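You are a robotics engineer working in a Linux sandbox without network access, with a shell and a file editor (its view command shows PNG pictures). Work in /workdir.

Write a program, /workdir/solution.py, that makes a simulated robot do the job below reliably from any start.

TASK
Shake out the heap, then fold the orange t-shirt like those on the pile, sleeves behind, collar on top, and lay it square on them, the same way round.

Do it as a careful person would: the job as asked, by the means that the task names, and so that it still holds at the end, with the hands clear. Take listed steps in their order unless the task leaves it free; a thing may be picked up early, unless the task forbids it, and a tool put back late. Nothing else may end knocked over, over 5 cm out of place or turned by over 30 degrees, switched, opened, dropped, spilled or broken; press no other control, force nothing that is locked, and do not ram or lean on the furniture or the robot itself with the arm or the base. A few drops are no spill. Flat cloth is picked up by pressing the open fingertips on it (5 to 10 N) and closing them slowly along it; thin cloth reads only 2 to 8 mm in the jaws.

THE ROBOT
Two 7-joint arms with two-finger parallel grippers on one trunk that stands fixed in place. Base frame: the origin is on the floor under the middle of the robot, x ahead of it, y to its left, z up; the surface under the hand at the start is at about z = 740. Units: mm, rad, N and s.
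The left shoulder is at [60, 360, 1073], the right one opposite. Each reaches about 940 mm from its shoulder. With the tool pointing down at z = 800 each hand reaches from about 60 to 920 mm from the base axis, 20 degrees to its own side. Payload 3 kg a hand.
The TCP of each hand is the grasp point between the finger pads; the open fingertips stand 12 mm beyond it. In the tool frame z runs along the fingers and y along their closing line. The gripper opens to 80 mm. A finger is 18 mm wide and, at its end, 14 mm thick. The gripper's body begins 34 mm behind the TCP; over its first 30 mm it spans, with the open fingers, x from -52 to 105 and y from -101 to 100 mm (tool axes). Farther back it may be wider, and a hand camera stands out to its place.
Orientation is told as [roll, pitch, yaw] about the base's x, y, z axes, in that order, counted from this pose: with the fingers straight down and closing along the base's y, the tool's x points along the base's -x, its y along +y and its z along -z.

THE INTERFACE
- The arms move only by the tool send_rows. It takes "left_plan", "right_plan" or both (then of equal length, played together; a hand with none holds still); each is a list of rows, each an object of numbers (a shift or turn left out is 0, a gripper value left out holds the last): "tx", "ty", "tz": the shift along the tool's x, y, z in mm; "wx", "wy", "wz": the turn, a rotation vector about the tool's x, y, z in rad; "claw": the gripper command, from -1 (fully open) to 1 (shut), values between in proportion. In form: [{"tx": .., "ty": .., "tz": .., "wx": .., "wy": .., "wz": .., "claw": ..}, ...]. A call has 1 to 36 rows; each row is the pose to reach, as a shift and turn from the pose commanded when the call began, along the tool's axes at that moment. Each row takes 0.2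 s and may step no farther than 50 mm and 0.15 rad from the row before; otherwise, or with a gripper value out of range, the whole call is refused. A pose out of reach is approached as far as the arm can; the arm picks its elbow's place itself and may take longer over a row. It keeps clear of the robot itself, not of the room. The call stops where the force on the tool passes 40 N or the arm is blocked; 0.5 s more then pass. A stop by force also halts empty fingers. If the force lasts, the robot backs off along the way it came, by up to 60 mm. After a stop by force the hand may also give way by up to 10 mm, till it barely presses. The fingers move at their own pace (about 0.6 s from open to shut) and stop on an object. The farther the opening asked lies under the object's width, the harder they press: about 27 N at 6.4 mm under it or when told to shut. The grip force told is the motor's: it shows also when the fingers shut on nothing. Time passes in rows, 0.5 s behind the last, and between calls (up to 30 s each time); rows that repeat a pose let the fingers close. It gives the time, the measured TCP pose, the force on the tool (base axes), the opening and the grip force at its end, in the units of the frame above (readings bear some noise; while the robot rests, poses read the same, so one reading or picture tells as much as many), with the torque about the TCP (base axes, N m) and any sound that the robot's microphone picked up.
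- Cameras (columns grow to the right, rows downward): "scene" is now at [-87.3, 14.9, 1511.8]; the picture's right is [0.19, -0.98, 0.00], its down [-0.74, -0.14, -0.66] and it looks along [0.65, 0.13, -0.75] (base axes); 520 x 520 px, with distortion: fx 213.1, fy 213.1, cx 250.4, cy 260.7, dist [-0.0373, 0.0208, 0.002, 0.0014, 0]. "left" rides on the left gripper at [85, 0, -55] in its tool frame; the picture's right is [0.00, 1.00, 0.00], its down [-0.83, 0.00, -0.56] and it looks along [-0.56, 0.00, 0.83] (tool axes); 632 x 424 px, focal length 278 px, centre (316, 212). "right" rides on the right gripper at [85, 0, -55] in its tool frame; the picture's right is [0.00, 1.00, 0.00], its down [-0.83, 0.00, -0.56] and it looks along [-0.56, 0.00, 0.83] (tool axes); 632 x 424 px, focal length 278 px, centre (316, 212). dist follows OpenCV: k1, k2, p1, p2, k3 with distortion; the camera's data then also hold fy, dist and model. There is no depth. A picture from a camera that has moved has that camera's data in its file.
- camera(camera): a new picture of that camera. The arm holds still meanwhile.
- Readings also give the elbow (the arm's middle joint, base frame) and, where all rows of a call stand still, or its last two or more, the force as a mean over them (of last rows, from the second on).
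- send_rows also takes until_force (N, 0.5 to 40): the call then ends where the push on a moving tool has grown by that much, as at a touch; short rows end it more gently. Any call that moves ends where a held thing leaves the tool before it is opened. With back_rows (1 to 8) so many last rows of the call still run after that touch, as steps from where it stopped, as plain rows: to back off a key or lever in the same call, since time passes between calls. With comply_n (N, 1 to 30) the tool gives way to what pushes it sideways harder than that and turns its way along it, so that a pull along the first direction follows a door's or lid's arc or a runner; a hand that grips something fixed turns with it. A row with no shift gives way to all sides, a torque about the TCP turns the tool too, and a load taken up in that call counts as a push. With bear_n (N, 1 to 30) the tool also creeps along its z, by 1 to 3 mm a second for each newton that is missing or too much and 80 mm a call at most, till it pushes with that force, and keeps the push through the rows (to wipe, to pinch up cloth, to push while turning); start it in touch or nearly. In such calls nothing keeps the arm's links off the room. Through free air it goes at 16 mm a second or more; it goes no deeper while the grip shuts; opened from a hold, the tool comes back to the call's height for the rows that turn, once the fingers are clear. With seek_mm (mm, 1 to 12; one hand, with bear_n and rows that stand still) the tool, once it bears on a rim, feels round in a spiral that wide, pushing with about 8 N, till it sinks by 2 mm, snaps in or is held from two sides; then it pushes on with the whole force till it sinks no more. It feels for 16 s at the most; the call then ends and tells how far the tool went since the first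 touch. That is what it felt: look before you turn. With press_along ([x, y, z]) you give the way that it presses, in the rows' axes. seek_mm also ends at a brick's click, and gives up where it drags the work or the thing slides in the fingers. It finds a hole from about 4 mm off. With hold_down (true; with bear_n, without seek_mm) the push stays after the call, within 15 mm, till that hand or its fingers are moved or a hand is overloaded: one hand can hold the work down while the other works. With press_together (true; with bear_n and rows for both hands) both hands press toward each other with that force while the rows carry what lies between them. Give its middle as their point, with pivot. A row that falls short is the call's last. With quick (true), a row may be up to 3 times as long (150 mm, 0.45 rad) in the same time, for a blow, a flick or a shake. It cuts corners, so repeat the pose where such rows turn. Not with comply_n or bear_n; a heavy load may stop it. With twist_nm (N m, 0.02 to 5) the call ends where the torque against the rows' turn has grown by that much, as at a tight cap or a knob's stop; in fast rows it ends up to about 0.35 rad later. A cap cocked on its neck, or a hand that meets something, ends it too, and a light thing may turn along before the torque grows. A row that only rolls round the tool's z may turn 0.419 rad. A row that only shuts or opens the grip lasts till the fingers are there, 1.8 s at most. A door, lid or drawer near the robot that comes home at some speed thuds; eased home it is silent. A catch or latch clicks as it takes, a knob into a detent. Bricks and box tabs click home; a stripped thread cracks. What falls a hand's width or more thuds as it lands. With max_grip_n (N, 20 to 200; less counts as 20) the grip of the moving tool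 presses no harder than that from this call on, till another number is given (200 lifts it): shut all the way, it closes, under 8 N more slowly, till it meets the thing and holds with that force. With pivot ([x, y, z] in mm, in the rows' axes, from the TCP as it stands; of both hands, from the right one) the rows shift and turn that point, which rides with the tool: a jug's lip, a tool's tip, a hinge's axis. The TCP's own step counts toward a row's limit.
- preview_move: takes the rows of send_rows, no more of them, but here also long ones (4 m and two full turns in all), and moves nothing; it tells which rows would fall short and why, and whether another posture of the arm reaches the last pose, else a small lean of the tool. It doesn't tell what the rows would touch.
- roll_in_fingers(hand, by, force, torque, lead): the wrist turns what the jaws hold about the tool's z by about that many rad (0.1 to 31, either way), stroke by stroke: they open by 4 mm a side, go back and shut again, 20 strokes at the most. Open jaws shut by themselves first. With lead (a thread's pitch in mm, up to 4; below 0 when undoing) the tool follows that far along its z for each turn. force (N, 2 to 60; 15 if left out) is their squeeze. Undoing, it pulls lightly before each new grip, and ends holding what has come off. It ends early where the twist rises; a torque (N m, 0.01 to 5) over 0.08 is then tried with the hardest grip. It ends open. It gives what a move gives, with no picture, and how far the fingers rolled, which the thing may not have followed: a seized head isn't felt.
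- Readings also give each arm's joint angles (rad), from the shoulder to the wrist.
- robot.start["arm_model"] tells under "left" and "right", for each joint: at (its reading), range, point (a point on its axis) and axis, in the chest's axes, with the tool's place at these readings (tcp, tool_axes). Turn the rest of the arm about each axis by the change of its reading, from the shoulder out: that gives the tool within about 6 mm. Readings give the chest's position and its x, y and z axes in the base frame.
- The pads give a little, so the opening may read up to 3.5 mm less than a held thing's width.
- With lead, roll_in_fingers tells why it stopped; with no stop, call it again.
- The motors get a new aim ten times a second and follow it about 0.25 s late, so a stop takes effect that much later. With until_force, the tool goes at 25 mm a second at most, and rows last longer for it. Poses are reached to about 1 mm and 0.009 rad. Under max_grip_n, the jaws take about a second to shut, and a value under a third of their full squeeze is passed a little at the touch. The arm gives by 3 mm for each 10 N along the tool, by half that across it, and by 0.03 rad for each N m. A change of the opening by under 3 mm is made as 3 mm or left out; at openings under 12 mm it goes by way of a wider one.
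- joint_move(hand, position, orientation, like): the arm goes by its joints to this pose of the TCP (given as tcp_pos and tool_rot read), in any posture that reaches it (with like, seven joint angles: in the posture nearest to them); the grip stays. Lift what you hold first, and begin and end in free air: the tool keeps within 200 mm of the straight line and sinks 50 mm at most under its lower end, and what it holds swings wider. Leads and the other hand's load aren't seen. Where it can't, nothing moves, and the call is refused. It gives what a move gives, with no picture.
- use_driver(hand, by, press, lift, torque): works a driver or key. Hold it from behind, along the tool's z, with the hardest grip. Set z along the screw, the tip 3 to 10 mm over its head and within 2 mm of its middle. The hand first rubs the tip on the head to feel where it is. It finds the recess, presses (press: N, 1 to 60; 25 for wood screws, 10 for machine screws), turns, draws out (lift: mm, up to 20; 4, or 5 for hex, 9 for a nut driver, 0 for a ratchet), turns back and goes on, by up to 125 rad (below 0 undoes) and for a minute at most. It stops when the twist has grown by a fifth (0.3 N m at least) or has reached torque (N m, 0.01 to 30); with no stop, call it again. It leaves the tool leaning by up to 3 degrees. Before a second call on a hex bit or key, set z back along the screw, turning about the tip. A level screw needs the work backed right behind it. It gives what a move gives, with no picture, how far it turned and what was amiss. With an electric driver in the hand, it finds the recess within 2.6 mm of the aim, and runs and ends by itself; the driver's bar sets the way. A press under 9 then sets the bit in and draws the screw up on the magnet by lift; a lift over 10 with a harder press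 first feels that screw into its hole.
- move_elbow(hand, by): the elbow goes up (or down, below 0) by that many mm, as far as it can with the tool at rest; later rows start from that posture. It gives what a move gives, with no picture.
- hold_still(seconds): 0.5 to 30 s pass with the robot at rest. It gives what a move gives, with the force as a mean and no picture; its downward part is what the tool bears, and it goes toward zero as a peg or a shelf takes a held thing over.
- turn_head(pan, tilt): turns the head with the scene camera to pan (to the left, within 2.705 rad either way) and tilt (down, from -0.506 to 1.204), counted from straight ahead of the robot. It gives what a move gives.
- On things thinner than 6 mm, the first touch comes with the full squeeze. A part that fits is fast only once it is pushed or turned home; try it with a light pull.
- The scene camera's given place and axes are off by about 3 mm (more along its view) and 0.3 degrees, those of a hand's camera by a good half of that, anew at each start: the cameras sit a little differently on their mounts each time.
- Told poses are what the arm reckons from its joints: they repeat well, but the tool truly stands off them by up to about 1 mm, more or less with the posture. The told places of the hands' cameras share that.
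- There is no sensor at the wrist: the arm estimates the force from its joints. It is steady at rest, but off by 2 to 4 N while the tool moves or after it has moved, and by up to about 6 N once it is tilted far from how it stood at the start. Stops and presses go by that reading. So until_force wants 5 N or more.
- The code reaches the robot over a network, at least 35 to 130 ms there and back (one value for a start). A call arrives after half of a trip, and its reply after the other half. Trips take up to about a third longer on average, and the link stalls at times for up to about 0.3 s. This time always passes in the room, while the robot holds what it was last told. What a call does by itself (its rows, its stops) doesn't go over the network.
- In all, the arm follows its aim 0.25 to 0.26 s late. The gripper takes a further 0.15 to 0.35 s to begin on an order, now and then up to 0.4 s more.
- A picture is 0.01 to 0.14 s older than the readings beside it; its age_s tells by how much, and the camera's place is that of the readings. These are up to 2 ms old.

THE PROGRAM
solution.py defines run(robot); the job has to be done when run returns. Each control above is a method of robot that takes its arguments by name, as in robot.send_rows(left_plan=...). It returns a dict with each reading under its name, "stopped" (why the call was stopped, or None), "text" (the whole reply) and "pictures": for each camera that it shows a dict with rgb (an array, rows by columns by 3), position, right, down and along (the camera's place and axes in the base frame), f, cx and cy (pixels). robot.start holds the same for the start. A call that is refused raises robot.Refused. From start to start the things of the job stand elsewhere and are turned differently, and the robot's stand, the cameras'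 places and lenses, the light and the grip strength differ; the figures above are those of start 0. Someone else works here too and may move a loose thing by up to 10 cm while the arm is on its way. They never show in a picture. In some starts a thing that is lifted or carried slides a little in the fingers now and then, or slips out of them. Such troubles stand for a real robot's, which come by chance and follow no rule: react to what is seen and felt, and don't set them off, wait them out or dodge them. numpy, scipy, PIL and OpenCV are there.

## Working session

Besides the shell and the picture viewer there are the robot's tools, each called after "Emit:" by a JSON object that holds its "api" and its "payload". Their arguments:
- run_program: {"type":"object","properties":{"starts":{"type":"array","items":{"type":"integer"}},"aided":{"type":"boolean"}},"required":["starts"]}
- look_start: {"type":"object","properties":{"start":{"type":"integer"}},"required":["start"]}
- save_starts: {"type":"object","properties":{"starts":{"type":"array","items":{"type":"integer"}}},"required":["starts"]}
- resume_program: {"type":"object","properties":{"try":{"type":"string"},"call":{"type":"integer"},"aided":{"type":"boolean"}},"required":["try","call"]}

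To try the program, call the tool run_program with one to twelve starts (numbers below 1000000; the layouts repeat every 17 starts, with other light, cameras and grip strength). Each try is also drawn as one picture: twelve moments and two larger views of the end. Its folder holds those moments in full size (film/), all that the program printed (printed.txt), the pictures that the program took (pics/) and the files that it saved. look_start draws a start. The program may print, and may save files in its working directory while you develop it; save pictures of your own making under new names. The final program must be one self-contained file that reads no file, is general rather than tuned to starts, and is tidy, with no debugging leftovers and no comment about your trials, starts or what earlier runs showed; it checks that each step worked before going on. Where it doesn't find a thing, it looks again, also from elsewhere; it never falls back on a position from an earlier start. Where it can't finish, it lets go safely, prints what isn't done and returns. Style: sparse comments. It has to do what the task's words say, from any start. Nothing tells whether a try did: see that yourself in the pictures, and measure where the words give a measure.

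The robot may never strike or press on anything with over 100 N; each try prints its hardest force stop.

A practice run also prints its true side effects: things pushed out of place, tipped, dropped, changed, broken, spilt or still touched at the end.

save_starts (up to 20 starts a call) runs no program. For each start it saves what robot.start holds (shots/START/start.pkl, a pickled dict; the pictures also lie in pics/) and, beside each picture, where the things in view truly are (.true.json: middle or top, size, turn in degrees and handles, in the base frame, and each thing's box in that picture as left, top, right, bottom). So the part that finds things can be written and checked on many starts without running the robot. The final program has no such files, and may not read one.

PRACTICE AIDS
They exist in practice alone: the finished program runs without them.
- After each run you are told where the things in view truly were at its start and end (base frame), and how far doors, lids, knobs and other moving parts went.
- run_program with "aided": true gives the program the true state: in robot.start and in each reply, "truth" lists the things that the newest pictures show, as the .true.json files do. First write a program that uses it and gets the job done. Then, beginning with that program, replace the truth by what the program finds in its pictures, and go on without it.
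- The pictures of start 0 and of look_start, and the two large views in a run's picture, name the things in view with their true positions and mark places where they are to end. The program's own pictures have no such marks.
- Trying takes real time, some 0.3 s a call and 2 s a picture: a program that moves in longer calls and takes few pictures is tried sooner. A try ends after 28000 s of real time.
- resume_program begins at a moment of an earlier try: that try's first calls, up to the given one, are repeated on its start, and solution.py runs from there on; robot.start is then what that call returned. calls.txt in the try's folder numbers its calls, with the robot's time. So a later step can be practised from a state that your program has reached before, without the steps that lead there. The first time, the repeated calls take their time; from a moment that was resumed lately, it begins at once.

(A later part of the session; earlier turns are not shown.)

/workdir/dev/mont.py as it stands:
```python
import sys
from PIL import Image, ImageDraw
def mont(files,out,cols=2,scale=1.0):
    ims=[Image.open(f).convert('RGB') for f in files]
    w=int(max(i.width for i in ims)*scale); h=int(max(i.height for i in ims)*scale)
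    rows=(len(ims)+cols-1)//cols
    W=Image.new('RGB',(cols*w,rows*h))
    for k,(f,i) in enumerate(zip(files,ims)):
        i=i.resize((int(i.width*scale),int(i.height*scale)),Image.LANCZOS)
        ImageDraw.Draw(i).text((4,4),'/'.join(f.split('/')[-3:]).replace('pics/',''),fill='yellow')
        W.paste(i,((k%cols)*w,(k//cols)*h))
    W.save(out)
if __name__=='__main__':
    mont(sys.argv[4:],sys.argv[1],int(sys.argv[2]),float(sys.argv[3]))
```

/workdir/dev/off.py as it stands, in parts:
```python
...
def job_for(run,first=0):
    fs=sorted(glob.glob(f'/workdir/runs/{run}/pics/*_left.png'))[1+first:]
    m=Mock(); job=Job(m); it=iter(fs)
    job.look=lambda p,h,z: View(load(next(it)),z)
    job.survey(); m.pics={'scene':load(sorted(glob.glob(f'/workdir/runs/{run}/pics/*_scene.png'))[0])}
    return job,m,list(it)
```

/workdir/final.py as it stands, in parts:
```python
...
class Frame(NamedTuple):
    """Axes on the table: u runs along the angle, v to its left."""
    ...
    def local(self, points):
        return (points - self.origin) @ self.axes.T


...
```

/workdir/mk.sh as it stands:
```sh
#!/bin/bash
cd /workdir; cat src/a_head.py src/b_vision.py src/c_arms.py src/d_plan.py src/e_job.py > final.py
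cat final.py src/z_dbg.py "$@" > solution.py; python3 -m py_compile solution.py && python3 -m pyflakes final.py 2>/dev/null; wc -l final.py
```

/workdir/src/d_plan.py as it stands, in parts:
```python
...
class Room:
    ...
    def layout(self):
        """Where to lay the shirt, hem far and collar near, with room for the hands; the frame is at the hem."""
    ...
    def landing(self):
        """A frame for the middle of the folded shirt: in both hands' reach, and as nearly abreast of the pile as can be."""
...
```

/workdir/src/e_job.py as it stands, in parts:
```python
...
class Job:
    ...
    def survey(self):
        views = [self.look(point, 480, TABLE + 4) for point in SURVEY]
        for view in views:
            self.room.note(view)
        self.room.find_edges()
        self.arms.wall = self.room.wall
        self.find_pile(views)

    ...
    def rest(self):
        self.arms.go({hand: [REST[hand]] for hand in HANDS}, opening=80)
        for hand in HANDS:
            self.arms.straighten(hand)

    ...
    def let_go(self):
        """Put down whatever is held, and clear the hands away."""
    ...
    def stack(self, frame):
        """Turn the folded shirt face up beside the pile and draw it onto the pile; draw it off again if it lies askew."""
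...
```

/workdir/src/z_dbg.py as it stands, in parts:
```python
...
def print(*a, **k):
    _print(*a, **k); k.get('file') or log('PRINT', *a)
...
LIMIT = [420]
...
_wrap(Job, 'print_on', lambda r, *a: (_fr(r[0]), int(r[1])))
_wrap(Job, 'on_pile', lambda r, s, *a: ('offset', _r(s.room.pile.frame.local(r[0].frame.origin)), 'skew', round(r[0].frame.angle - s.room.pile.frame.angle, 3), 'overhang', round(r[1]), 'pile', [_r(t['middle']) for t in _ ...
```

```bash
cd /workdir; sed -n 328,372p src/e_job.py; cat dev/off.py; cat dev/o2.py; cat dev/x3.py; cat dev/v.py; ls dev; ls runs
```

```text
                      for s, t, z in ((0.3, 0.5, 190), (0.7, 1, 320), (1, 1, 515))]
            return by_hand([{hand: placed(grips[hand].pose, z=TABLE + 70) for hand in HANDS}]
                           + [holding(grips, frame, 0, z, span) for frame, z in frames])

        options = {hand: self.room.grips(hand, points[hand], line - SIDE[hand] * QUARTER) for hand in HANDS}
        chosen = self.choose(options, hover, lifting)
        self.pinch(chosen, hover, opening)
        self.carry(lifting(chosen))
        return functools.partial(holding, chosen), air, span

    def shake(self, both, air, gap, wanted):
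        """Draw the hands apart, no farther than the cloth allows, and shake; return their gap."""
        arms = self.arms
        if wanted > gap + 6:
            taut = arms.go(by_hand([both(air, 0, 515, wanted)]), step=3, until_force=5)
            gap = np.linalg.norm((arms.pose("left") - arms.pose("right"))[:2]) - (16 if taut else 0)
            self.check_hold(HANDS)
        swings = [both(air, 40 * s, 515 + 50 * s, gap) for s in (0, 1, -1, 1, -1, 0, 0)]
        arms.play({hand: [leaned(hand, p) for p in way] for hand, way in by_hand(swings).items()}, quick=True)
        self.check_hold(HANDS)
        return gap

    def spread_by_tips(self, shape):
        """Take two far-apart tips, rather not those that were held last."""
        pairs = [pair for pair in itertools.combinations(shape.tips, 2) if np.linalg.norm(pair[0] - pair[1]) > 190]
        pairs.sort(key=lambda pair: 170 * self.held_before(pair).sum() - np.linalg.norm(pair[0] - pair[1]))
        for pair in pairs[:12]:
            with contextlib.suppress(OutOfReach):
                return self.spread_loosely(shared([shape.inset(tip, 25) for tip in pair]))
        raise OutOfReach("no two tips of the shirt are in reach")

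    def turn_over(self, shape, hem):
        """Lay the shirt sideways; when it is next taken by the hem, it comes down on its other face."""
        for side in (1, -1) if hem.origin[1] < 60 else (-1, 1):
            own = HANDS[side < 0]
            sleeve = hem.at(-320, side * (shape.sides(hem, [-320])[side][0] - 25))
            with contextlib.suppress(OutOfReach):
                return self.spread_loosely({own: shape.corners(hem, 25)[int(side < 0)], other(own): sleeve})
        raise OutOfReach("neither side of the shirt is in reach")

    def spread_loosely(self, points):
        """Hang the cloth from two points and lay it out, its free end away from the robot."""
        both, air, gap = self.take_up(points, 45, TABLE + 150)
        gap = self.shake(both, air, gap, 410)
        _, frame = self.airing_places()
import sys, glob, json, time; sys.path.insert(0,'/workdir/dev')
from tv import load, sheet, top
exec(open('/workdir/final.py').read())
class Mock:
    class Refused(Exception): pass
    def __init__(s):
        s.p={'left':pose((618,311),1067),'right':pose((611,-130),1027)}; s.w={h:80.0 for h in HANDS}; s.start=s.state(); s.n=0
    def state(s):
        d={'stopped':None,'text':'','clock':0}
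        for h in HANDS:
            d[h+'_tcp_pos']=list(s.p[h][:3]); d[h+'_tool_rot']=list(s.p[h][:2:-1]); d[h+'_width']=s.w[h]; d[h+'_joint angles']=[0,0,0.2,2,0,1,0]; d[h+'_elbow']=[0,350,0]
        return d
    def send_rows(s,**k):
        s.n+=1
        for h in HANDS:
            rows=k.get(h+'_plan')
            if not rows: continue
            assert 1<=len(rows)<=36; json.dumps(rows)
            A=np.array([[0]*6]+[[r[q] for q in ('tx','ty','tz','wx','wy','wz')] for r in rows]); f=3 if k.get('quick') else 1
            R=Rotation.from_rotvec(A[:,3:])
            assert np.linalg.norm(np.diff(A[:,:3],axis=0),axis=1).max()<=50*f and (R[:-1].inv()*R[1:]).magnitude().max()<=0.15*f
            ax=rotation(s.p[h]); e=Rotation.from_matrix(ax@R[-1].as_matrix()@DOWN).as_euler('xyz')
            s.p[h]=np.r_[s.p[h][:3]+ax@A[-1,:3],e[::-1]]
            if spare_reach(h,s.p[h])<-3: print('   beyond reach',h,s.p[h].round(2))
            if 'claw' in rows[-1]: assert -1<=rows[-1]['claw']<=1; s.w[h]=max(4,40*(1-rows[-1]['claw']))
        return s.state()
    def joint_move(s,**k): json.dumps(k); return s.state()
    def preview_move(s,**k): return s.state()
    def camera(s,camera): return {**s.state(),'pictures':{camera:s.pics[camera]}}
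def job_for(run,first=0):
    fs=sorted(glob.glob(f'/workdir/runs/{run}/pics/*_left.png'))[1+first:]
    m=Mock(); job=Job(m); it=iter(fs)
    job.look=lambda p,h,z: View(load(next(it)),z)
    job.survey(); m.pics={'scene':load(sorted(glob.glob(f'/workdir/runs/{run}/pics/*_scene.png'))[0])}
    return job,m,list(it)
from off import *
A='/workdir/runs/027_start37/pics/%s_left.png'; B='/workdir/runs/030_start37/pics/%s_left.png'; C='/workdir/runs/027_start34/pics/%s_left.png'
def flow(run,seq,pile,f):
    job,m,_=job_for(run); st=[0]; m.pics['left']=load(pile)
    def look(p,h,z):
        Job.look(job,p,h,z)
        return View(load(pile if h==400 else seq[min(st[0],len(seq)-1)]),z)
    job.look=look; job.survey=lambda:None
    def rel(*a,**k): Job.release(job,*a,**k); st[0]+=1; print('released',np.round(job.last_held).tolist())
    job.release=rel
    try: f(job)
    except Setback as e: print('SETBACK',e)
    print(job.to_do,m.n)
flow('027_start37',[A%'016',A%'039',A%'061',B%'095',B%'114',B%'152'],A%'011',lambda j:j.do())
def g(j):
    s=j.shirt(); j.turn_over(s,s.hems()[0]); s=j.shirt(); j.spread_by_hem(s,s.hems()[0]); j.fetch(j.shirt()); j.fetch_from_pile(); j.let_go()
flow('027_start34',[C%'114',C%'293',C%'037'],C%'012',g)

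# transfer experiments on a resumed state
LIMIT[0] = 150
def setup(robot, pile):
    job = Job(robot); room = job.room
    room.free[:] = True; room.edge, room.wall = 344.0, 600.0; job.arms.wall = 600.0
    room.set_pile(pile)
    job.scene = job.arms.picture("scene")
    return job
def P(point, z, yaw, roll=0.0):
    p = pose(point, z, yaw); p[5] = roll; return p
def side_cam(job, x, y, z=930):
    job.arms.go({"right": [pose((x, y), z, QUARTER, -0.75)]})
def snap(job, scene=False):
    job.arms.picture("right")
    if scene: job.arms.picture("scene")
def pinch_fold(job, frame, depth=18, opening=40, force=11, grip=60):
    arms = job.arms
    g = job.room.grips("left", frame.at(-depth), frame.angle - QUARTER, 0.0, frame.axes[0], opening, TOUCH + 4, 0.3)[0]
    job.last_held = []
    grips = {"left": g}
    arms.go(approach({"left": g.pose}, TABLE + 100), opening)
    arms.go({"left": [placed(g.pose, z=g.pose[2] + 35)]}, step=25)
    arms.go({"left": [placed(g.pose, z=g.pose[2] + 5)]}, until_force=force + 2)
    arms.bear(grips, force, opening)
    shares = np.linspace(0, 1, 7)[1:]
    arms.play({"left": [placed(arms.pose("left"), arms.pose("left")[:2] + s * g.shift) for s in shares]}, opening * (1 - shares), bear_n=force, max_grip_n=grip)
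    arms.bear(grips, force, 0)
    return g.pose[3]
def finish(job):
    job.arms.go({"right": [REST["right"]]})
    try: log('== result', job.offset_on_pile())
    except Setback as why: log('== result', why)
PILE62 = Pile(Frame(np.array([611., 397.]), 0.2), 186, 227, 785, -37)
FR62 = Frame(np.array([603., -9.]), -0.04)
def flip2(job, frame, to, lane=63, snaps=True):
    arms = job.arms
    options = {h: job.room.grips(h, frame.at(-18, SIDE[h] * lane), frame.angle - SIDE[h] * QUARTER, 0.0, frame.axes[0], 40, TOUCH + 4, 0.01) for h in HANDS}
    grips = {h: o[0] for h, o in options.items()}
    job.rest(); job.scene = arms.picture("scene")
    job.pinch(grips, TABLE + 110, 40, 10)
    def both(f, u, z): return {h: pose(f.at(u, SIDE[h] * lane), TABLE + z, f.angle - SIDE[h] * QUARTER) for h in HANDS}
    job.carry(by_hand([both(frame, -48, 80), both(frame, -95, 160), both(frame, -125, 250)]))
    arms.picture("scene"); arms.picture("left")
    job.carry(by_hand([both(to, 125, 250)]))
    arms.picture("scene")
    job.carry(by_hand([both(to, 118, 208), both(to, 58, 153), both(to, -22, 78), both(to, -69, 26)]), step=30)
    job.spot = to.origin
    job.release(HANDS, 36)
def faceup(job, near):
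    view = job.look(near, 400, TABLE + 25)
    motif = nearest(view.motifs(), near, 120)
    p = motif and folded_shirt(view.picture, motif, TABLE + 30)
    log('== faceup', p and (_fr(p.frame), _r(p[1:])))
    return p
LIMIT[0] = 2000
def main(robot):
    job = Job(robot); arms = job.arms; job.rest()
    def pv(poses, later):
        ways = {h: w + [poses[h]] + later[h] for h, w in approach(poses, TABLE + 110).items()}
        ways = {h: [placed(p, z=p[2] + 15 * under_other_arm(h, poses)) for p in w] for h, w in ways.items()}
        rows = arms.plans({hand: [leaned(hand, p) for p in way] for hand, way in ways.items()})
        t = robot.preview_move(**rows)['text']
        return None if 'fall short' not in t else t[:150].replace('\n', '|')
    part = int(round(robot.start['left_tcp_pos'][0] * 10)) % 1000
    log('part', part)
    for y0 in (-70, -25, 20, 65):
        for x in (780, 810, 835, 860, 880):
            f = Frame(np.array([x, y0], float), 0.0)
            for d, pitch in ((0, -0.3), (0, -0.45), (0.2, -0.45), (0.4, -0.45), (0.4, -0.6)):
                poses = {h: pose(f.at(-18, SIDE[h] * 68), TOUCH, -SIDE[h] * (QUARTER - d), pitch) for h in HANDS}
                sp = [round(spare_reach(h, p)) for h, p in poses.items()]
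                if min(sp) < -12: continue
                r = pv(poses, {h: arc(p, p[:2] - (350, 0), TABLE + 38, 8) for h, p in poses.items()})
                log('half', x, y0, d, pitch, sp, r or 'OK')
                if not r: break
            for side in (1, -1):
                own = HANDS[side < 0]
                for ph, ps in ((-0.15, 0), (0, -0.3), (-0.15, -0.3), (0, -0.42), (-0.3, -0.42)):
                    poses = {own: pose(f.at(-27, side * 152), TOUCH, 0, ph), other(own): pose(f.at(-325, side * 182), TOUCH, 0, ps)}
                    sp = [round(spare_reach(h, p)) for h, p in poses.items()]
                    if min(sp) < -5: continue
                    r = pv(poses, {own: arc(poses[own], f.at(-27, side * 55), TABLE + 26, 6), other(own): arc(poses[other(own)], f.at(-325, side * 25), TABLE + 40, 6)})
                    log('side', side, x, y0, ph, ps, sp, r or 'OK')
                    if not r: break
    log('real', time.time() - T0)
after.py
base.py
carry.sh
crop.py
dbg.py
e1.py
e10.py
e11.py
e12.py
e13.py
e14.py
e15.py
e16.py
e2.py
e3.py
e4.py
e5.py
e6.py
e7.py
e8.py
e9.py
fin.py
folds.sh
lays.py
mont.py
o1.py
o2.py
off.py
side.py
sum.sh
t1.py
t2.py
t3.py
t4.py
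tv.py
v.py
x1.py
x2.py
x3.py
x_stereo.py
002_start1
003_start0
004_start0
004_start11
004_start3
005_start0
006_start0
007_start0
008_start0
009_start0
010_start0
011_start0
012_start0
013_start0
014_start0
015_start0
016_start0
017_start0
018_start0
019_start0
020_start0
021_start0
022_start15
023_start17
023_start18
023_start19
023_start20
023_start21
023_start22
023_start23
023_start24
023_start25
023_start26
023_start27
023_start28
024_start29
024_start30
024_start31
024_start32
024_start33
027_start34
027_start35
027_start37
027_start40
028_start37
029_start37
030_start37
031_start37
032_start51
032_start52
032_start53
032_start54
032_start55
032_start56
032_start57
032_start58
032_start59
032_start60
032_start61
032_start62
033_start63
033_start64
033_start65
033_start66
033_start67
033_start70
033_start71
033_start72
033_start74
033_start76
033_start78
033_start79
034_start62
035_start62
036_start62
037_start0
```

```bash
cd /workdir; sed -i "s/t\['middle'\]/t['centre']/" src/z_dbg.py; ./mk.sh; cat > dev/o3.py <<'EOF'
from off import *
import re
done={}
for d in sorted(glob.glob('/workdir/runs/03[23]_*')):
    n=int(d.split('start')[1]); L=n%17
    if L in done: continue
    done[L]=d.split('/')[-1]
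for L in sorted(done):
    job,m,_=job_for(done[L]); r=job.room
    t=time.time(); h=r.layout(); t1=time.time()-t; l=r.landing()
    print(L,done[L],'edge',r.edge,'wall',round(r.wall),'pile',r.pile.frame.origin.round(),round(r.pile.frame.angle,2),'hem',h.origin,h.angle,'collar-edge',round(h.origin[0]-422-r.edge),'| landing',l.origin.round(),round(l.angle,2),r.pile.frame.local(l.origin).round(),round(t1,1))
EOF
cd dev; python3 o3.py
```

```text
1241 final.py
0 032_start51 edge 344.0 wall 590 pile [547. 415.] -0.39 hem [791.   5.] 0.0 collar-edge 25 | landing [507. 107.] -0.3 [  80. -300.] 0.2
1 032_start52 edge 256.0 wall 642 pile [545. 479.] -0.32 hem [727.  80.] 0.0 collar-edge 49 | landing [472. 197.] -0.3 [  20. -290.] 0.2
2 032_start53 edge 442.0 wall 534 pile [711. 284.] 0.02 hem [819. -10.] 0.0 collar-edge -45 | landing [717. -16.] 0.02 [  -0. -300.] 0.2
3 032_start54 edge 342.0 wall 538 pile [640. 295.] -0.35 hem [814. -40.] 0.0 collar-edge 50 | landing [541.  22.] -0.3 [   0. -290.] 0.2
4 032_start55 edge 498.0 wall 588 pile [784. 362.] 0.24 hem [835.  20.] 0.0 collar-edge -85 | landing [748. -48.] 0.15 [-130. -390.] 0.2
5 032_start56 edge 396.0 wall 916 pile [580. 596.] 0.35 hem [763. 100.] 0.0 collar-edge -55 | landing [701.  65.] 0.15 [ -70. -540.] 0.2
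6 032_start57 edge 498.0 wall 582 pile [666. 430.] -0.02 hem [835.  20.] -0.1 collar-edge -85 | landing [661.  90.] -0.02 [  -0. -340.] 0.2
7 032_start58 edge 252.0 wall 540 pile [449. 347.] 0.29 hem [712. -80.] 0.0 collar-edge 38 | landing [539.  50.] 0.15 [  -0. -310.] 0.2
8 032_start59 edge 444.0 wall 582 pile [732. 330.] 0.27 hem [801.  15.] 0.0 collar-edge -65 | landing [750. -38.] 0.15 [ -80. -360.] 0.2
9 032_start60 edge 494.0 wall 580 pile [804. 460.] 0.09 hem [831.  40.] 0.0 collar-edge -85 | landing [749. -37.] 0.09 [-100. -490.] 0.2
10 032_start61 edge 394.0 wall 534 pile [707. 341.] 0.28 hem [826. -25.] 0.0 collar-edge 10 | landing [753. -41.] 0.15 [ -60. -380.] 0.2
11 032_start62 edge 346.0 wall 578 pile [613. 395.] 0.2 hem [793.   0.] 0.0 collar-edge 25 | landing [686.  43.] 0.15 [   0. -360.] 0.2
12 033_start63 edge 342.0 wall 596 pile [612. 333.] -0.11 hem [794. -20.] 0.0 collar-edge 30 | landing [580.  35.] -0.11 [  -0. -300.] 0.2
13 033_start64 edge 344.0 wall 532 pile [557. 270.] 0.32 hem [756. -30.] 0.1 collar-edge -10 | landing [655. -24.] 0.15 [   0. -310.] 0.2
14 033_start65 edge 392.0 wall 640 pile [665. 510.] 0.01 hem [784.  90.] 0.0 collar-edge -30 | landing [671.  60.] 0.01 [   0. -450.] 0.2
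15 033_start66 edge 494.0 wall 592 pile [800. 331.] -0.3 hem [831.   5.] 0.0 collar-edge -85 | landing [712.  45.] -0.3 [  -0. -300.] 0.2
16 033_start67 edge 348.0 wall 538 pile [650. 347.] -0.57 hem [800. -20.] 0.0 collar-edge 30 | landing [511.  92.] -0.3 [  20. -290.] 0.2
```

```bash
cd /workdir; cat > dev/x4.py <<'EOF'

LIMIT[0] = 200
def main(robot):
    job = Job(robot)
    job.survey(); job.spot = np.array([500., -5.])
    try: job.stack(Frame(np.array([603., -9.]), -0.04))
    except Setback as why: print('setback', why); job.let_go()
    job.rest()
EOF
./mk.sh dev/x4.py
```

```text
1241 final.py
```

Emit:
{"api": "resume_program", "payload": {"try": "032_start62", "call": 104, "aided": true}}

```text
start 62: the program ran to its end; ended at 332 s after 88 calls; force stops 0; side effects: none; picture: runs/038_start62/film.png
truly, at the start (base frame, mm): orange t-shirt middle [564.0, 153.0, 772.0], its own corners (two of the hem, then the upper outer ends) [[485.0, 159.0, 741.0], [558.0, 157.0, 741.0], [600.0, 48.0, 741.0], [521.0, 237.0, 741.0]], the middle of its top edge [644.0, 119.0, 745.0], 21% lying open; folded orange t-shirt middle [614.0, 395.0, 771.0], turned -79.0 degrees; folded orange t-shirt middle [616.0, 393.0, 750.0], turned -82.0 degrees; honey jar middle [411.0, -295.0, 777.0], turned 0.0 degrees; jam jar middle [411.0, -371.0, 777.0], turned 0.0 degrees
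truly, at the end (base frame, mm): orange t-shirt middle [659.0, 107.0, 757.0], its own corners (two of the hem, then the upper outer ends) [[634.0, 290.0, 750.0], [724.0, 179.0, 741.0], [696.0, 55.0, 750.0], [632.0, 252.0, 758.0]], the middle of its top edge [764.0, 51.0, 742.0], 35% lying open; jam jar middle [411.0, -371.0, 777.0], turned 0.0 degrees; honey jar middle [411.0, -295.0, 777.0], turned 0.0 degrees; pillar candle middle [411.0, -447.0, 781.0], turned 0.0 degrees; folded orange t-shirt middle [615.0, 395.0, 771.0], turned -79.0 degrees; folded orange t-shirt middle [616.0, 393.0, 750.0], turned -82.0 degrees; tea tin middle [411.0, -523.0, 780.0], turned 0.0 degrees; gift crate middle [610.0, -485.0, 763.0], turned -90.0 degrees; cinnamon tin middle [411.0, -599.0, 782.0], turned 0.0 degrees
setback the folded shirt is not of the pile's size
```

```bash
cd /workdir; cut -c1-260 runs/038_start62/log.txt; ls runs/038_start62/pics
```

```text
>> survey
1 send_rows  t=197.4 real=4 l:[510, 317, 1139] y-0.00 p0.35 w79.8 g0 Fz-2 Ey350 q0.2 r:[440, -340, 1080] y-0.00 p0.00 w79.6 g0 Fz-0 Ey-365 q-0.0 
2 camera left own [[400, 31, 757], [428, -51, 770], [487, -22, 754], [498, 37, 761]] neck [389, -6, 742] open 0.26 top 800.0
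3 send_rows  t=199.4 real=7 l:[738, 321, 1148] y-0.00 p0.21 w79.8 g0 Fz-1 Ey356 q0.2 r:[441, -340, 1080] y-0.00 p0.00 w79.6 g0 Fz1 Ey-365 q-0.0 
4 camera left own [[400, 31, 757], [428, -51, 770], [487, -22, 754], [498, 37, 761]] neck [389, -6, 742] open 0.26 top 800.0
5 send_rows  t=202.3 real=12 l:[695, 52, 1158] y0.00 p0.10 w79.8 g0 Fz0 Ey267 q0.3 r:[440, -339, 1080] y-0.00 p0.00 w79.6 g0 Fz0 Ey-365 q0.0 
6 camera left own [[400, 31, 757], [428, -51, 770], [487, -22, 754], [498, 37, 761]] neck [389, -6, 742] open 0.26 top 800.0
7 send_rows  t=204.9 real=15 l:[510, 48, 1138] y0.00 p0.35 w79.8 g0 Fz-0 Ey305 q0.4 r:[439, -340, 1080] y0.01 p0.00 w79.6 g0 Fz2 Ey-365 q-0.0 
8 camera left own [[400, 31, 757], [428, -51, 770], [487, -22, 754], [498, 37, 761]] neck [389, -6, 742] open 0.26 top 800.0
9 send_rows  t=207.7 real=20 l:[620, 387, 1060] y0.00 p0.35 w79.8 g0 Fz-0 Ey372 q0.1 r:[440, -340, 1080] y-0.00 p0.00 w79.6 g0 Fz1 Ey-365 q0.0 
10 camera left own [[400, 31, 757], [428, -51, 770], [487, -22, 754], [498, 37, 761]] neck [389, -6, 742] open 0.26 top 800.0
== motif ([1, 2], -2.941) 1
== motif ([0, 0], -2.947) 1
== measure_pile (([613, 395], 0.194), [186, 227, 777, -36])
>> stack
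>> turn_face_up
11 send_rows  t=210.6 real=24 l:[536, -6, 1176] y0.00 p0.35 w79.8 g0 Fz-0 Ey275 q0.3 r:[440, -340, 1080] y-0.00 p0.00 w79.6 g0 Fz2 Ey-365 q0.0 
12 camera left own [[400, 31, 757], [428, -51, 770], [487, -22, 754], [498, 37, 761]] neck [389, -6, 742] open 0.26 top 800.0
13 camera scene own [[400, 31, 757], [428, -51, 770], [487, -22, 754], [498, 37, 761]] neck [389, -6, 742] open 0.26 top 800.0
== aligned (([603, -9], -0.035), 'ends', [-221, 0], {1: [91, 91, 90, 89, 87, 88, 87, 89, 86, 81, 44, 0, 0, 0, 0, 0, 0, 0, 0, 0], -1: [93, 91, 90, 89, 88, 86, 87, 88, 88, 83, 60, 0, 0, 0, 0, 0, 0, 0, 0, 0]})
== folded (([493, -5], 3.107), [177, 221])
   preview {'l': [-1.61, -0.15], 'r': [1.54, -0.15]} every row is in reach
== choose {'left': ([587, 54], [-1.61, -0.15], 119), 'right': ([583, -71], [1.54, -0.15], 137)}
14 send_rows  t=215.2 real=31 l:[588, 54, 849] y-1.61 p-0.15 w39.9 g0 Fz-0 Ey310 q0.4 r:[583, -70, 851] y1.54 p-0.15 w39.7 g0 Fz-0 Ey-276 q0.1 
15 camera scene own [[400, 31, 757], [428, -51, 770], [487, -22, 754], [498, 37, 761]] neck [389, -6, 742] open 0.26 top 800.0
== newly_covered 0
16 send_rows  t=217.2 real=34 l:[587, 54, 795] y-1.61 p-0.15 w39.9 g0 Fz-1 Ey302 q0.4 r:[583, -71, 795] y1.54 p-0.15 w39.7 g0 Fz-1 Ey-266 q0.1 
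17 send_rows {'until_force': 12} t=219.1 real=55 l:[587, 55, 765] y-1.61 p-0.15 w39.9 g0 Fz1 Ey296 q0.4 r:[583, -72, 764] y1.54 p-0.15 w39.7 g0 Fz1 Ey-262 q0.1 
18 send_rows {'bear_n': 10} t=220.3 real=74 l:[587, 54, 761] y-1.61 p-0.15 w39.9 g0 Fz6 Ey295 q0.4 r:[583, -71, 761] y1.54 p-0.15 w39.9 g1 Fz8 Ey-261 q0.1 
19 send_rows {'bear_n': 10, 'max_grip_n': 60} t=222.2 real=113 l:[570, 54, 760] y-1.61 p-0.15 w8.8 g11 Fz11 Ey295 q0.4 r:[567, -70, 761] y1.54 p-0.15 w7.1 g27 Fz9 Ey-259 q0.1 
20 send_rows {'bear_n': 10} t=223.4 real=139 l:[570, 54, 760] y-1.61 p-0.16 w6.9 g27 Fz11 Ey296 q0.4 r:[567, -70, 761] y1.54 p-0.15 w7.1 g26 Fz11 Ey-259 q0.1 
21 send_rows  t=225.2 real=178 l:[556, 56, 804] y-1.61 p-0.15 w6.7 g26 Fz2 Ey304 q0.4 r:[550, -70, 804] y1.53 p-0.15 w6.9 g26 Fz-0 Ey-269 q0.2 
== landing (([682, 42], np.float64(0.15)), [0, -360])
22 send_rows  t=227.0 real=208 l:[480, 57, 1002] y-1.61 p-0.15 w6.7 g27 Fz-3 Ey313 q0.6 r:[478, -69, 1002] y1.53 p-0.15 w6.9 g25 Fz-1 Ey-322 q0.2 
23 send_rows  t=230.3 real=233 l:[772, 120, 1004] y-1.42 p-0.15 w6.7 g27 Fz-1 Ey324 q0.4 r:[792, -3, 1003] y1.72 p-0.18 w6.9 g25 Fz-1 Ey-242 q0.2 
24 send_rows  t=233.3 real=250 l:[582, 89, 767] y-1.42 p-0.15 w6.7 g26 Fz2 Ey311 q0.4 r:[601, -35, 768] y1.72 p-0.15 w6.9 g26 Fz3 Ey-254 q0.2 
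25 send_rows  t=235.7 real=263 l:[582, 90, 766] y-1.42 p-0.15 w35.7 g0 Fz-0 Ey311 q0.3 r:[601, -34, 767] y1.72 p-0.15 w35.9 g0 Fz-1 Ey-254 q0.2 
26 send_rows  t=237.7 real=269 l:[582, 90, 848] y-1.42 p-0.15 w35.7 g0 Fz0 Ey325 q0.5 r:[602, -35, 848] y1.72 p-0.15 w35.9 g0 Fz-1 Ey-270 q0.2 
27 send_rows  t=239.4 real=270 l:[582, 90, 941] y-1.42 p-0.15 w80.0 g0 Fz-0 Ey330 q0.5 r:[602, -34, 940] y1.72 p-0.15 w80.0 g0 Fz0 Ey-285 q0.2 
28 send_rows  t=242.8 real=273 l:[480, 301, 1060] y-0.00 p0.00 w80.0 g0 Fz-3 Ey319 q0.4 r:[440, -340, 1081] y-0.01 p0.00 w80.0 g0 Fz0 Ey-357 q0.0 
29 joint_move {'hand': 'left'} t=244.2 real=274 l:[481, 301, 1059] y-0.00 p0.00 w80.0 g0 Fz-2 Ey364 q0.0 r:[441, -340, 1081] y-0.00 p0.00 w80.0 g0 Fz0 Ey-357 q0.0 
30 send_rows  t=245.8 real=274 l:[655, 395, 1060] y0.00 p0.35 w80.0 g0 Fz-2 Ey363 q-0.1 r:[439, -341, 1081] y0.00 p0.00 w80.0 g0 Fz-1 Ey-358 q0.0 
31 camera left own [[743, 110, 746], [724, -21, 749], [693, 17, 758], [698, 94, 756]] neck [758, 38, 742] open 0.26 top 781.0
== motif ([1, 0], -2.941) 2
== measure_pile (([614, 396], 0.201), [186, 226, 777, -37])
32 send_rows  t=248.5 real=277 l:[653, 42, 1188] y-0.00 p0.20 w80.0 g0 Fz0 Ey253 q0.1 r:[441, -340, 1080] y0.00 p0.00 w80.0 g0 Fz-1 Ey-358 q0.0 
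33 camera left own [[743, 110, 746], [724, -21, 749], [693, 17, 758], [698, 94, 756]] neck [758, 38, 742] open 0.26 top 781.0
34 camera scene own [[743, 110, 746], [724, -21, 749], [693, 17, 758], [698, 94, 756]] neck [758, 38, 742] open 0.26 top 781.0
== aligned (([561, 27], np.float64(3.246)), 'ends', [-215, -1], {1: [89, 87, 87, 89, 89, 91, 92, 94, 94, 87, 0, 0, 0, 0, 0, 0, 0, 0, 0, 0], -1: [85, 88, 88, 90, 90, 91, 92, 88, 86, 80, 0, 0, 0, 0, 0, 0, 0, 0, 0, 0]})
== folded (([669, 38], np.float64(0.104)), [179, 215])
== motif ([-11, -3], -3.134) 2
== print_on (([657, 35], -3.134), 1214)
>> draw
   preview {'l': [0.1, 0.0]} every row is in reach
== choose {'left': ([658, 109], [0.1, 0.0], 93)}
35 send_rows  t=251.3 real=281 l:[657, 109, 849] y0.10 p0.00 w39.9 g0 Fz-4 Ey270 q0.0 r:[441, -339, 1080] y-0.00 p0.00 w80.0 g0 Fz-1 Ey-358 q0.0 
36 camera scene own [[743, 110, 746], [724, -21, 749], [693, 17, 758], [698, 94, 756]] neck [758, 38, 742] open 0.26 top 781.0
== newly_covered 0
37 send_rows  t=252.7 real=283 l:[659, 108, 796] y0.10 p0.01 w39.9 g0 Fz-3 Ey262 q0.0 r:[441, -339, 1080] y-0.00 p0.00 w80.0 g0 Fz-1 Ey-358 q0.0 
38 send_rows {'until_force': 13} t=254.5 real=290 l:[659, 109, 766] y0.10 p-0.00 w39.9 g1 Fz-1 Ey257 q0.0 r:[441, -339, 1080] y0.00 p0.00 w80.0 g0 Fz-1 Ey-358 q0.0 
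39 send_rows {'bear_n': 11} t=255.7 real=296 l:[660, 109, 762] y0.10 p-0.01 w39.9 g0 Fz12 Ey258 q0.0 r:[441, -339, 1080] y-0.00 p0.00 w80.0 g0 Fz-1 Ey-358 q0.0 
40 send_rows {'bear_n': 11, 'max_grip_n': 60} t=257.5 real=306 l:[663, 91, 762] y0.11 p-0.01 w8.0 g8 Fz10 Ey249 q0.0 r:[441, -339, 1080] y-0.00 p0.00 w80.0 g0 Fz-1 Ey-358 q0.0 
41 send_rows {'bear_n': 11} t=258.7 real=312 l:[663, 90, 762] y0.11 p-0.01 w8.0 g8 Fz11 Ey249 q0.0 r:[441, -339, 1080] y-0.00 p0.00 w80.0 g0 Fz-2 Ey-358 q0.0 
42 send_rows  t=259.8 real=317 l:[658, 89, 804] y0.11 p0.01 w6.3 g4 Fz-3 Ey255 q0.0 r:[441, -339, 1080] y0.00 p0.00 w80.0 g0 Fz-1 Ey-358 q0.0 
43 send_rows  t=265.0 real=341 l:[606, 431, 857] y0.20 p0.00 w4.2 g30 Fz-2 Ey314 q-0.4 r:[441, -339, 1080] y0.00 p0.00 w80.0 g0 Fz-1 Ey-358 q0.0 
44 send_rows  t=266.7 real=350 l:[606, 431, 857] y0.20 p0.00 w44.7 g0 Fz-2 Ey314 q-0.4 r:[441, -339, 1080] y-0.00 p0.00 w80.0 g0 Fz-1 Ey-358 q0.0 
45 send_rows  t=268.8 real=351 l:[617, 366, 947] y0.20 p0.00 w44.7 g0 Fz-0 Ey349 q-0.2 r:[441, -339, 1080] y0.00 p0.00 w80.0 g0 Fz-2 Ey-358 q0.0 
>> press
46 send_rows  t=273.0 real=356 l:[578, 328, 811] y1.75 p0.00 w79.8 g0 Fz0 Ey307 q-0.3 r:[441, -339, 1080] y0.00 p0.00 w80.0 g0 Fz-1 Ey-358 q0.0 
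47 send_rows {'bear_n': 15} t=275.0 real=371 l:[579, 328, 802] y1.75 p0.00 w80.0 g0 Fz14 Ey305 q-0.3 r:[441, -340, 1080] y-0.00 p0.00 w80.0 g0 Fz-1 Ey-358 q0.0 
48 send_rows  t=276.6 real=381 l:[565, 387, 804] y1.75 p-0.00 w79.8 g0 Fz-0 Ey326 q-0.3 r:[440, -339, 1080] y0.00 p0.00 w80.0 g0 Fz-2 Ey-358 q0.0 
49 send_rows {'bear_n': 15} t=278.6 real=397 l:[567, 387, 800] y1.75 p-0.00 w79.2 g0 Fz15 Ey324 q-0.3 r:[440, -340, 1079] y-0.00 p0.00 w80.0 g0 Fz-1 Ey-358 q0.0 
50 send_rows  t=280.4 real=412 l:[554, 444, 805] y1.75 p0.00 w79.8 g0 Fz5 Ey345 q-0.3 r:[440, -340, 1079] y-0.00 p0.00 w80.0 g0 Fz-1 Ey-358 q0.0 
51 send_rows {'bear_n': 15} t=282.4 real=434 l:[555, 444, 803] y1.75 p0.00 w79.6 g0 Fz15 Ey346 q-0.3 r:[440, -340, 1079] y-0.00 p0.00 w80.0 g0 Fz-1 Ey-358 q0.0 
52 send_rows  t=283.9 real=446 l:[636, 460, 805] y1.76 p0.00 w79.8 g0 Fz1 Ey346 q-0.3 r:[440, -340, 1079] y-0.00 p0.00 w80.0 g0 Fz-2 Ey-358 q0.0 
53 send_rows {'bear_n': 15} t=285.9 real=470 l:[636, 460, 801] y1.76 p0.00 w80.0 g1 Fz14 Ey346 q-0.3 r:[440, -340, 1079] y-0.00 p0.00 w80.0 g0 Fz-1 Ey-358 q0.0 
54 send_rows  t=287.6 real=481 l:[646, 402, 804] y1.75 p0.00 w79.8 g0 Fz-0 Ey324 q-0.3 r:[441, -340, 1079] y-0.00 p0.00 w80.0 g0 Fz-0 Ey-358 q0.0 
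55 send_rows {'bear_n': 15} t=289.6 real=497 l:[647, 402, 799] y1.75 p-0.00 w80.0 g0 Fz15 Ey324 q-0.3 r:[441, -340, 1079] y-0.00 p0.00 w80.0 g0 Fz-0 Ey-358 q0.0 
56 send_rows  t=291.2 real=512 l:[659, 346, 806] y1.75 p0.00 w79.8 g0 Fz-1 Ey303 q-0.3 r:[440, -340, 1079] y-0.00 p0.00 w80.0 g0 Fz-0 Ey-358 q0.0 
57 send_rows {'bear_n': 15} t=293.2 real=535 l:[659, 345, 801] y1.75 p0.00 w80.0 g0 Fz15 Ey303 q-0.3 r:[441, -340, 1079] y0.00 p0.00 w80.0 g0 Fz-0 Ey-358 q0.0 
58 send_rows  t=294.6 real=545 l:[656, 345, 948] y1.75 p0.00 w79.8 g0 Fz-1 Ey322 q-0.4 r:[441, -340, 1079] y-0.00 p0.00 w80.0 g0 Fz-0 Ey-358 q0.0 
59 send_rows  t=298.0 real=548 l:[657, 395, 1059] y0.00 p0.35 w79.8 g0 Fz-2 Ey353 q-0.2 r:[440, -340, 1080] y0.01 p-0.00 w80.0 g0 Fz0 Ey-358 q0.0 
60 camera left own [[683, 458, 783], [687, 314, 788], [650, 351, 793], [634, 443, 797]] neck [698, 384, 783] open 0.28 top 821.0
61 camera scene own [[683, 458, 783], [687, 314, 788], [650, 351, 793], [634, 443, 797]] neck [698, 384, 783] open 0.28 top 821.0
== motif ([-15, -4], -3.002) 1
== print_on (([599, 391], -3.002), 1146)
== on_pile ('offset', [-4, 1], 'skew', np.float64(0.036), 'overhang', 28, 'pile', [[615, 395, 771], [616, 393, 750]])
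== landing (([685, 43], np.float64(0.15)), [0, -360])
>> draw
   preview {'l': [0.24, 0.0]} every row is in reach
== choose {'left': ([621, 325], [0.24, 0.0], 27)}
62 send_rows  t=300.4 real=554 l:[622, 325, 888] y0.24 p-0.00 w39.9 g0 Fz0 Ey333 q-0.2 r:[439, -340, 1080] y0.01 p-0.00 w80.0 g0 Fz0 Ey-358 q0.0 
63 camera scene own [[683, 458, 783], [687, 314, 788], [650, 351, 793], [634, 443, 797]] neck [698, 384, 783] open 0.28 top 821.0
== newly_covered 0
64 send_rows  t=301.7 real=556 l:[620, 325, 832] y0.23 p0.00 w39.9 g0 Fz-0 Ey328 q-0.1 r:[440, -340, 1080] y0.01 p-0.00 w80.0 g0 Fz0 Ey-358 q0.0 
65 send_rows {'until_force': 13} t=303.5 real=565 l:[622, 325, 804] y0.24 p0.00 w39.9 g0 Fz3 Ey325 q-0.1 r:[440, -340, 1080] y0.01 p-0.00 w80.0 g0 Fz0 Ey-358 q0.0 
66 send_rows {'bear_n': 11} t=304.7 real=576 l:[622, 325, 802] y0.24 p-0.00 w39.7 g0 Fz9 Ey324 q-0.1 r:[439, -340, 1080] y0.01 p-0.00 w80.0 g0 Fz0 Ey-358 q0.0 
67 send_rows {'bear_n': 11, 'max_grip_n': 60} t=306.5 real=599 l:[619, 342, 802] y0.24 p-0.01 w6.7 g14 Fz11 Ey332 q-0.1 r:[439, -340, 1080] y0.01 p-0.00 w80.0 g0 Fz0 Ey-358 q0.0 
68 send_rows {'bear_n': 11} t=307.8 real=611 l:[619, 342, 802] y0.24 p-0.01 w6.7 g15 Fz11 Ey332 q-0.1 r:[439, -340, 1080] y0.01 p-0.00 w80.0 g0 Fz0 Ey-358 q0.0 
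69 send_rows  t=308.9 real=624 l:[614, 346, 841] y0.24 p0.00 w6.5 g14 Fz0 Ey336 q-0.2 r:[439, -340, 1080] y0.01 p-0.00 w80.0 g0 Fz0 Ey-358 q0.0 
70 send_rows  t=313.6 real=661 l:[685, 6, 819] y0.15 p0.00 w6.3 g13 Fz-1 Ey299 q0.4 r:[440, -340, 1080] y0.01 p-0.00 w80.0 g0 Fz-1 Ey-358 q0.0 
71 send_rows  t=314.9 real=668 l:[685, 6, 818] y0.15 p0.00 w45.4 g0 Fz-0 Ey299 q0.4 r:[440, -340, 1080] y0.01 p-0.00 w80.0 g0 Fz-1 Ey-358 q0.0 
72 send_rows  t=317.0 real=674 l:[685, 12, 911] y0.15 p0.00 w45.4 g0 Fz-1 Ey233 q0.0 r:[440, -340, 1080] y0.01 p-0.00 w80.0 g0 Fz-1 Ey-358 q0.0 
73 send_rows  t=319.6 real=678 l:[658, 397, 1059] y0.00 p0.35 w80.0 g0 Fz-2 Ey363 q-0.1 r:[440, -340, 1080] y0.01 p-0.01 w80.0 g0 Fz-2 Ey-357 q0.0 
74 camera left own [[634, 290, 750], [724, 179, 741], [696, 55, 750], [632, 252, 758]] neck [764, 51, 742] open 0.35 top 806.0
== motif ([0, 0], -2.937) 2
== measure_pile (([613, 396], 0.205), [189, 226, 777, -36])
75 send_rows  t=322.3 real=681 l:[655, 43, 1189] y-0.00 p0.20 w80.0 g0 Fz-1 Ey251 q0.1 r:[440, -340, 1081] y-0.01 p-0.00 w80.0 g0 Fz-1 Ey-358 q0.0 
76 camera left own [[634, 290, 750], [724, 179, 741], [696, 55, 750], [632, 252, 758]] neck [764, 51, 742] open 0.35 top 806.0
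77 send_rows  t=323.4 real=683 l:[661, 119, 1205] y0.00 p0.25 w80.0 g0 Fz-1 Ey282 q0.1 r:[440, -340, 1079] y-0.00 p0.01 w80.0 g0 Fz-0 Ey-358 q0.0 
78 camera left own [[634, 290, 750], [724, 179, 741], [696, 55, 750], [632, 252, 758]] neck [764, 51, 742] open 0.35 top 806.0
79 camera scene own [[634, 290, 750], [724, 179, 741], [696, 55, 750], [632, 252, 758]] neck [764, 51, 742] open 0.35 top 806.0
== aligned (([589, 248], np.float64(2.147)), 'ends', [-339, 2], {1: [54, 65, 68, 76, 82, 85, 89, 95, 101, 105, 107, 108, 108, 98, 76, 58, 0, 0, 0, 0], -1: [55, 64, 73, 81, 87, 86, 85, 81, 78, 74, 71, 46, 30, 22, 24, 20, 0, 0, 0, 0]})
PRINT setback the folded shirt is not of the pile's size
>> let_go
80 send_rows  t=324.9 real=687 l:[661, 119, 1205] y0.00 p0.25 w44.9 g0 Fz-0 Ey281 q0.1 r:[440, -339, 1079] y-0.00 p0.01 w44.9 g0 Fz-1 Ey-358 q0.0 
81 send_rows  t=325.8 real=688 l:[661, 119, 1205] y0.00 p0.25 w44.9 g0 Fz-1 Ey281 q0.1 r:[440, -339, 1079] y-0.00 p0.01 w44.9 g0 Fz-1 Ey-358 q0.0 
82 send_rows  t=326.6 real=688 l:[661, 119, 1205] y0.00 p0.25 w44.9 g0 Fz-1 Ey281 q0.1 r:[440, -339, 1079] y-0.00 p0.01 w44.9 g0 Fz-1 Ey-358 q0.0 
83 send_rows  t=328.0 real=689 l:[661, 119, 1205] y0.00 p0.25 w80.0 g0 Fz-0 Ey281 q0.1 r:[440, -339, 1079] y-0.00 p0.01 w80.0 g0 Fz-1 Ey-358 q0.0 
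84 send_rows  t=330.9 real=692 l:[480, 298, 1061] y-0.01 p0.01 w80.0 g0 Fz1 Ey373 q-0.1 r:[440, -341, 1080] y0.01 p-0.00 w80.0 g0 Fz-1 Ey-358 q0.0 
85 send_rows  t=332.4 real=693 l:[480, 301, 1060] y0.00 p-0.00 w80.0 g0 Fz-0 Ey373 q-0.1 r:[440, -340, 1080] y-0.00 p0.00 w80.0 g0 Fz-1 Ey-358 q0.0 
128_scene.json
128_scene.png
130_left.json
130_left.png
132_left.json
132_left.png
134_left.json
134_left.png
137_left.json
137_left.png
139_left.json
139_left.png
141_left.json
141_left.png
142_scene.json
142_scene.png
145_scene.json
145_scene.png
163_left.json
163_left.png
165_left.json
165_left.png
166_scene.json
166_scene.png
169_scene.json
169_scene.png
196_left.json
196_left.png
197_scene.json
197_scene.png
200_scene.json
200_scene.png
212_left.json
212_left.png
214_left.json
214_left.png
216_left.json
216_left.png
217_scene.json
217_scene.png
```

View /workdir/runs/038_start62/film.png

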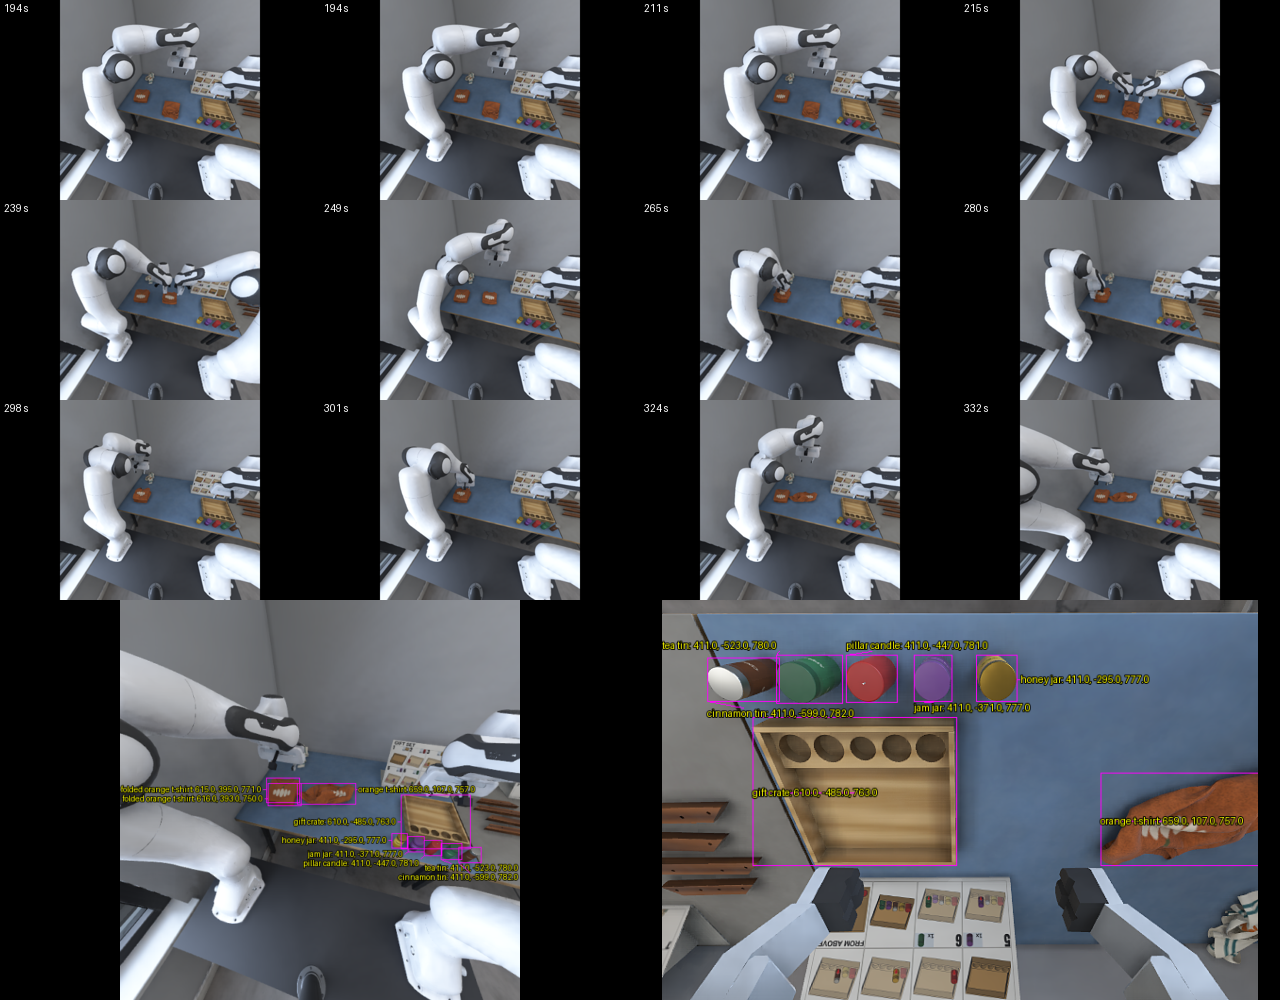

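```bash
cd /workdir; cat dev/fin.py | head -40; python3 dev/mont.py v/a.png 2 1.0 runs/038_start62/pics/{163,165,196,141}_left.png; python3 dev/tv.py v/b.png 2 2 460,780,230,560,800 runs/038_start62/pics/196_left.png runs/038_start62/pics/163_left.png
```

```text
# fin.py out runs... : last picture of the pile from above in the pile's frame, with the pile's true outline
import sys,re,glob,numpy as np,cv2
sys.path.insert(0,'/workdir/dev')
from tv import load,sheet
from base import project
P={0:(547,414,-23),1:(546,477,-18),2:(716,283,0),3:(644,292,-21),4:(784,360,13),5:(581,595,19),6:(665,428,-1),7:(452,345,16),8:(733,329,14),9:(807,462,5),10:(712,342,15),11:(614,395,11),12:(615,331,-6),13:(561,269,18),14:(669,507,0),15:(804,327,-17),16:(649,344,-32)}
def pic(f,lay,z=795,s=1.15,h=170):
    x,y,a=P[lay%17]; a=np.radians(a); p=load(f)
    U,V=np.meshgrid(np.arange(h,-h,-1/s),np.arange(h*.85,-h*.85,-1/s),indexing='ij')
    W=np.stack([x+U*np.cos(a)-V*np.sin(a),y+U*np.sin(a)+V*np.cos(a),np.full_like(U,z)],-1)
    uv=project(p,W).astype(np.float32)
    im=cv2.remap(p['rgb'],uv[...,0],uv[...,1],cv2.INTER_CUBIC)
    im=np.ascontiguousarray(np.clip(im*(150/np.percentile(im,75)),0,255).astype(np.uint8))
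    q=lambda u,v:(int((h*.85-v)*s),int((h-u)*s))
    cv2.rectangle(im,q(114.5,94.5),q(-114.5,-94.5),(0,255,0),1)
    cv2.putText(im,f.split('/')[-3]+' '+f.split('/')[-1][:3],(4,12),0,0.4,(255,255,255))
    return im
if __name__=='__main__':
    ims=[]
    for r in sys.argv[3:]:
        r,_,k=r.partition(':')
        lay=int(r.rstrip('/').split('start')[-1]); fs=sorted(glob.glob(r+'/pics/*left.png'))
        for i in (k or '-1').split(','): ims.append(pic(fs[int(i)],lay))
    sheet(ims,int(sys.argv[2]),sys.argv[1])
```

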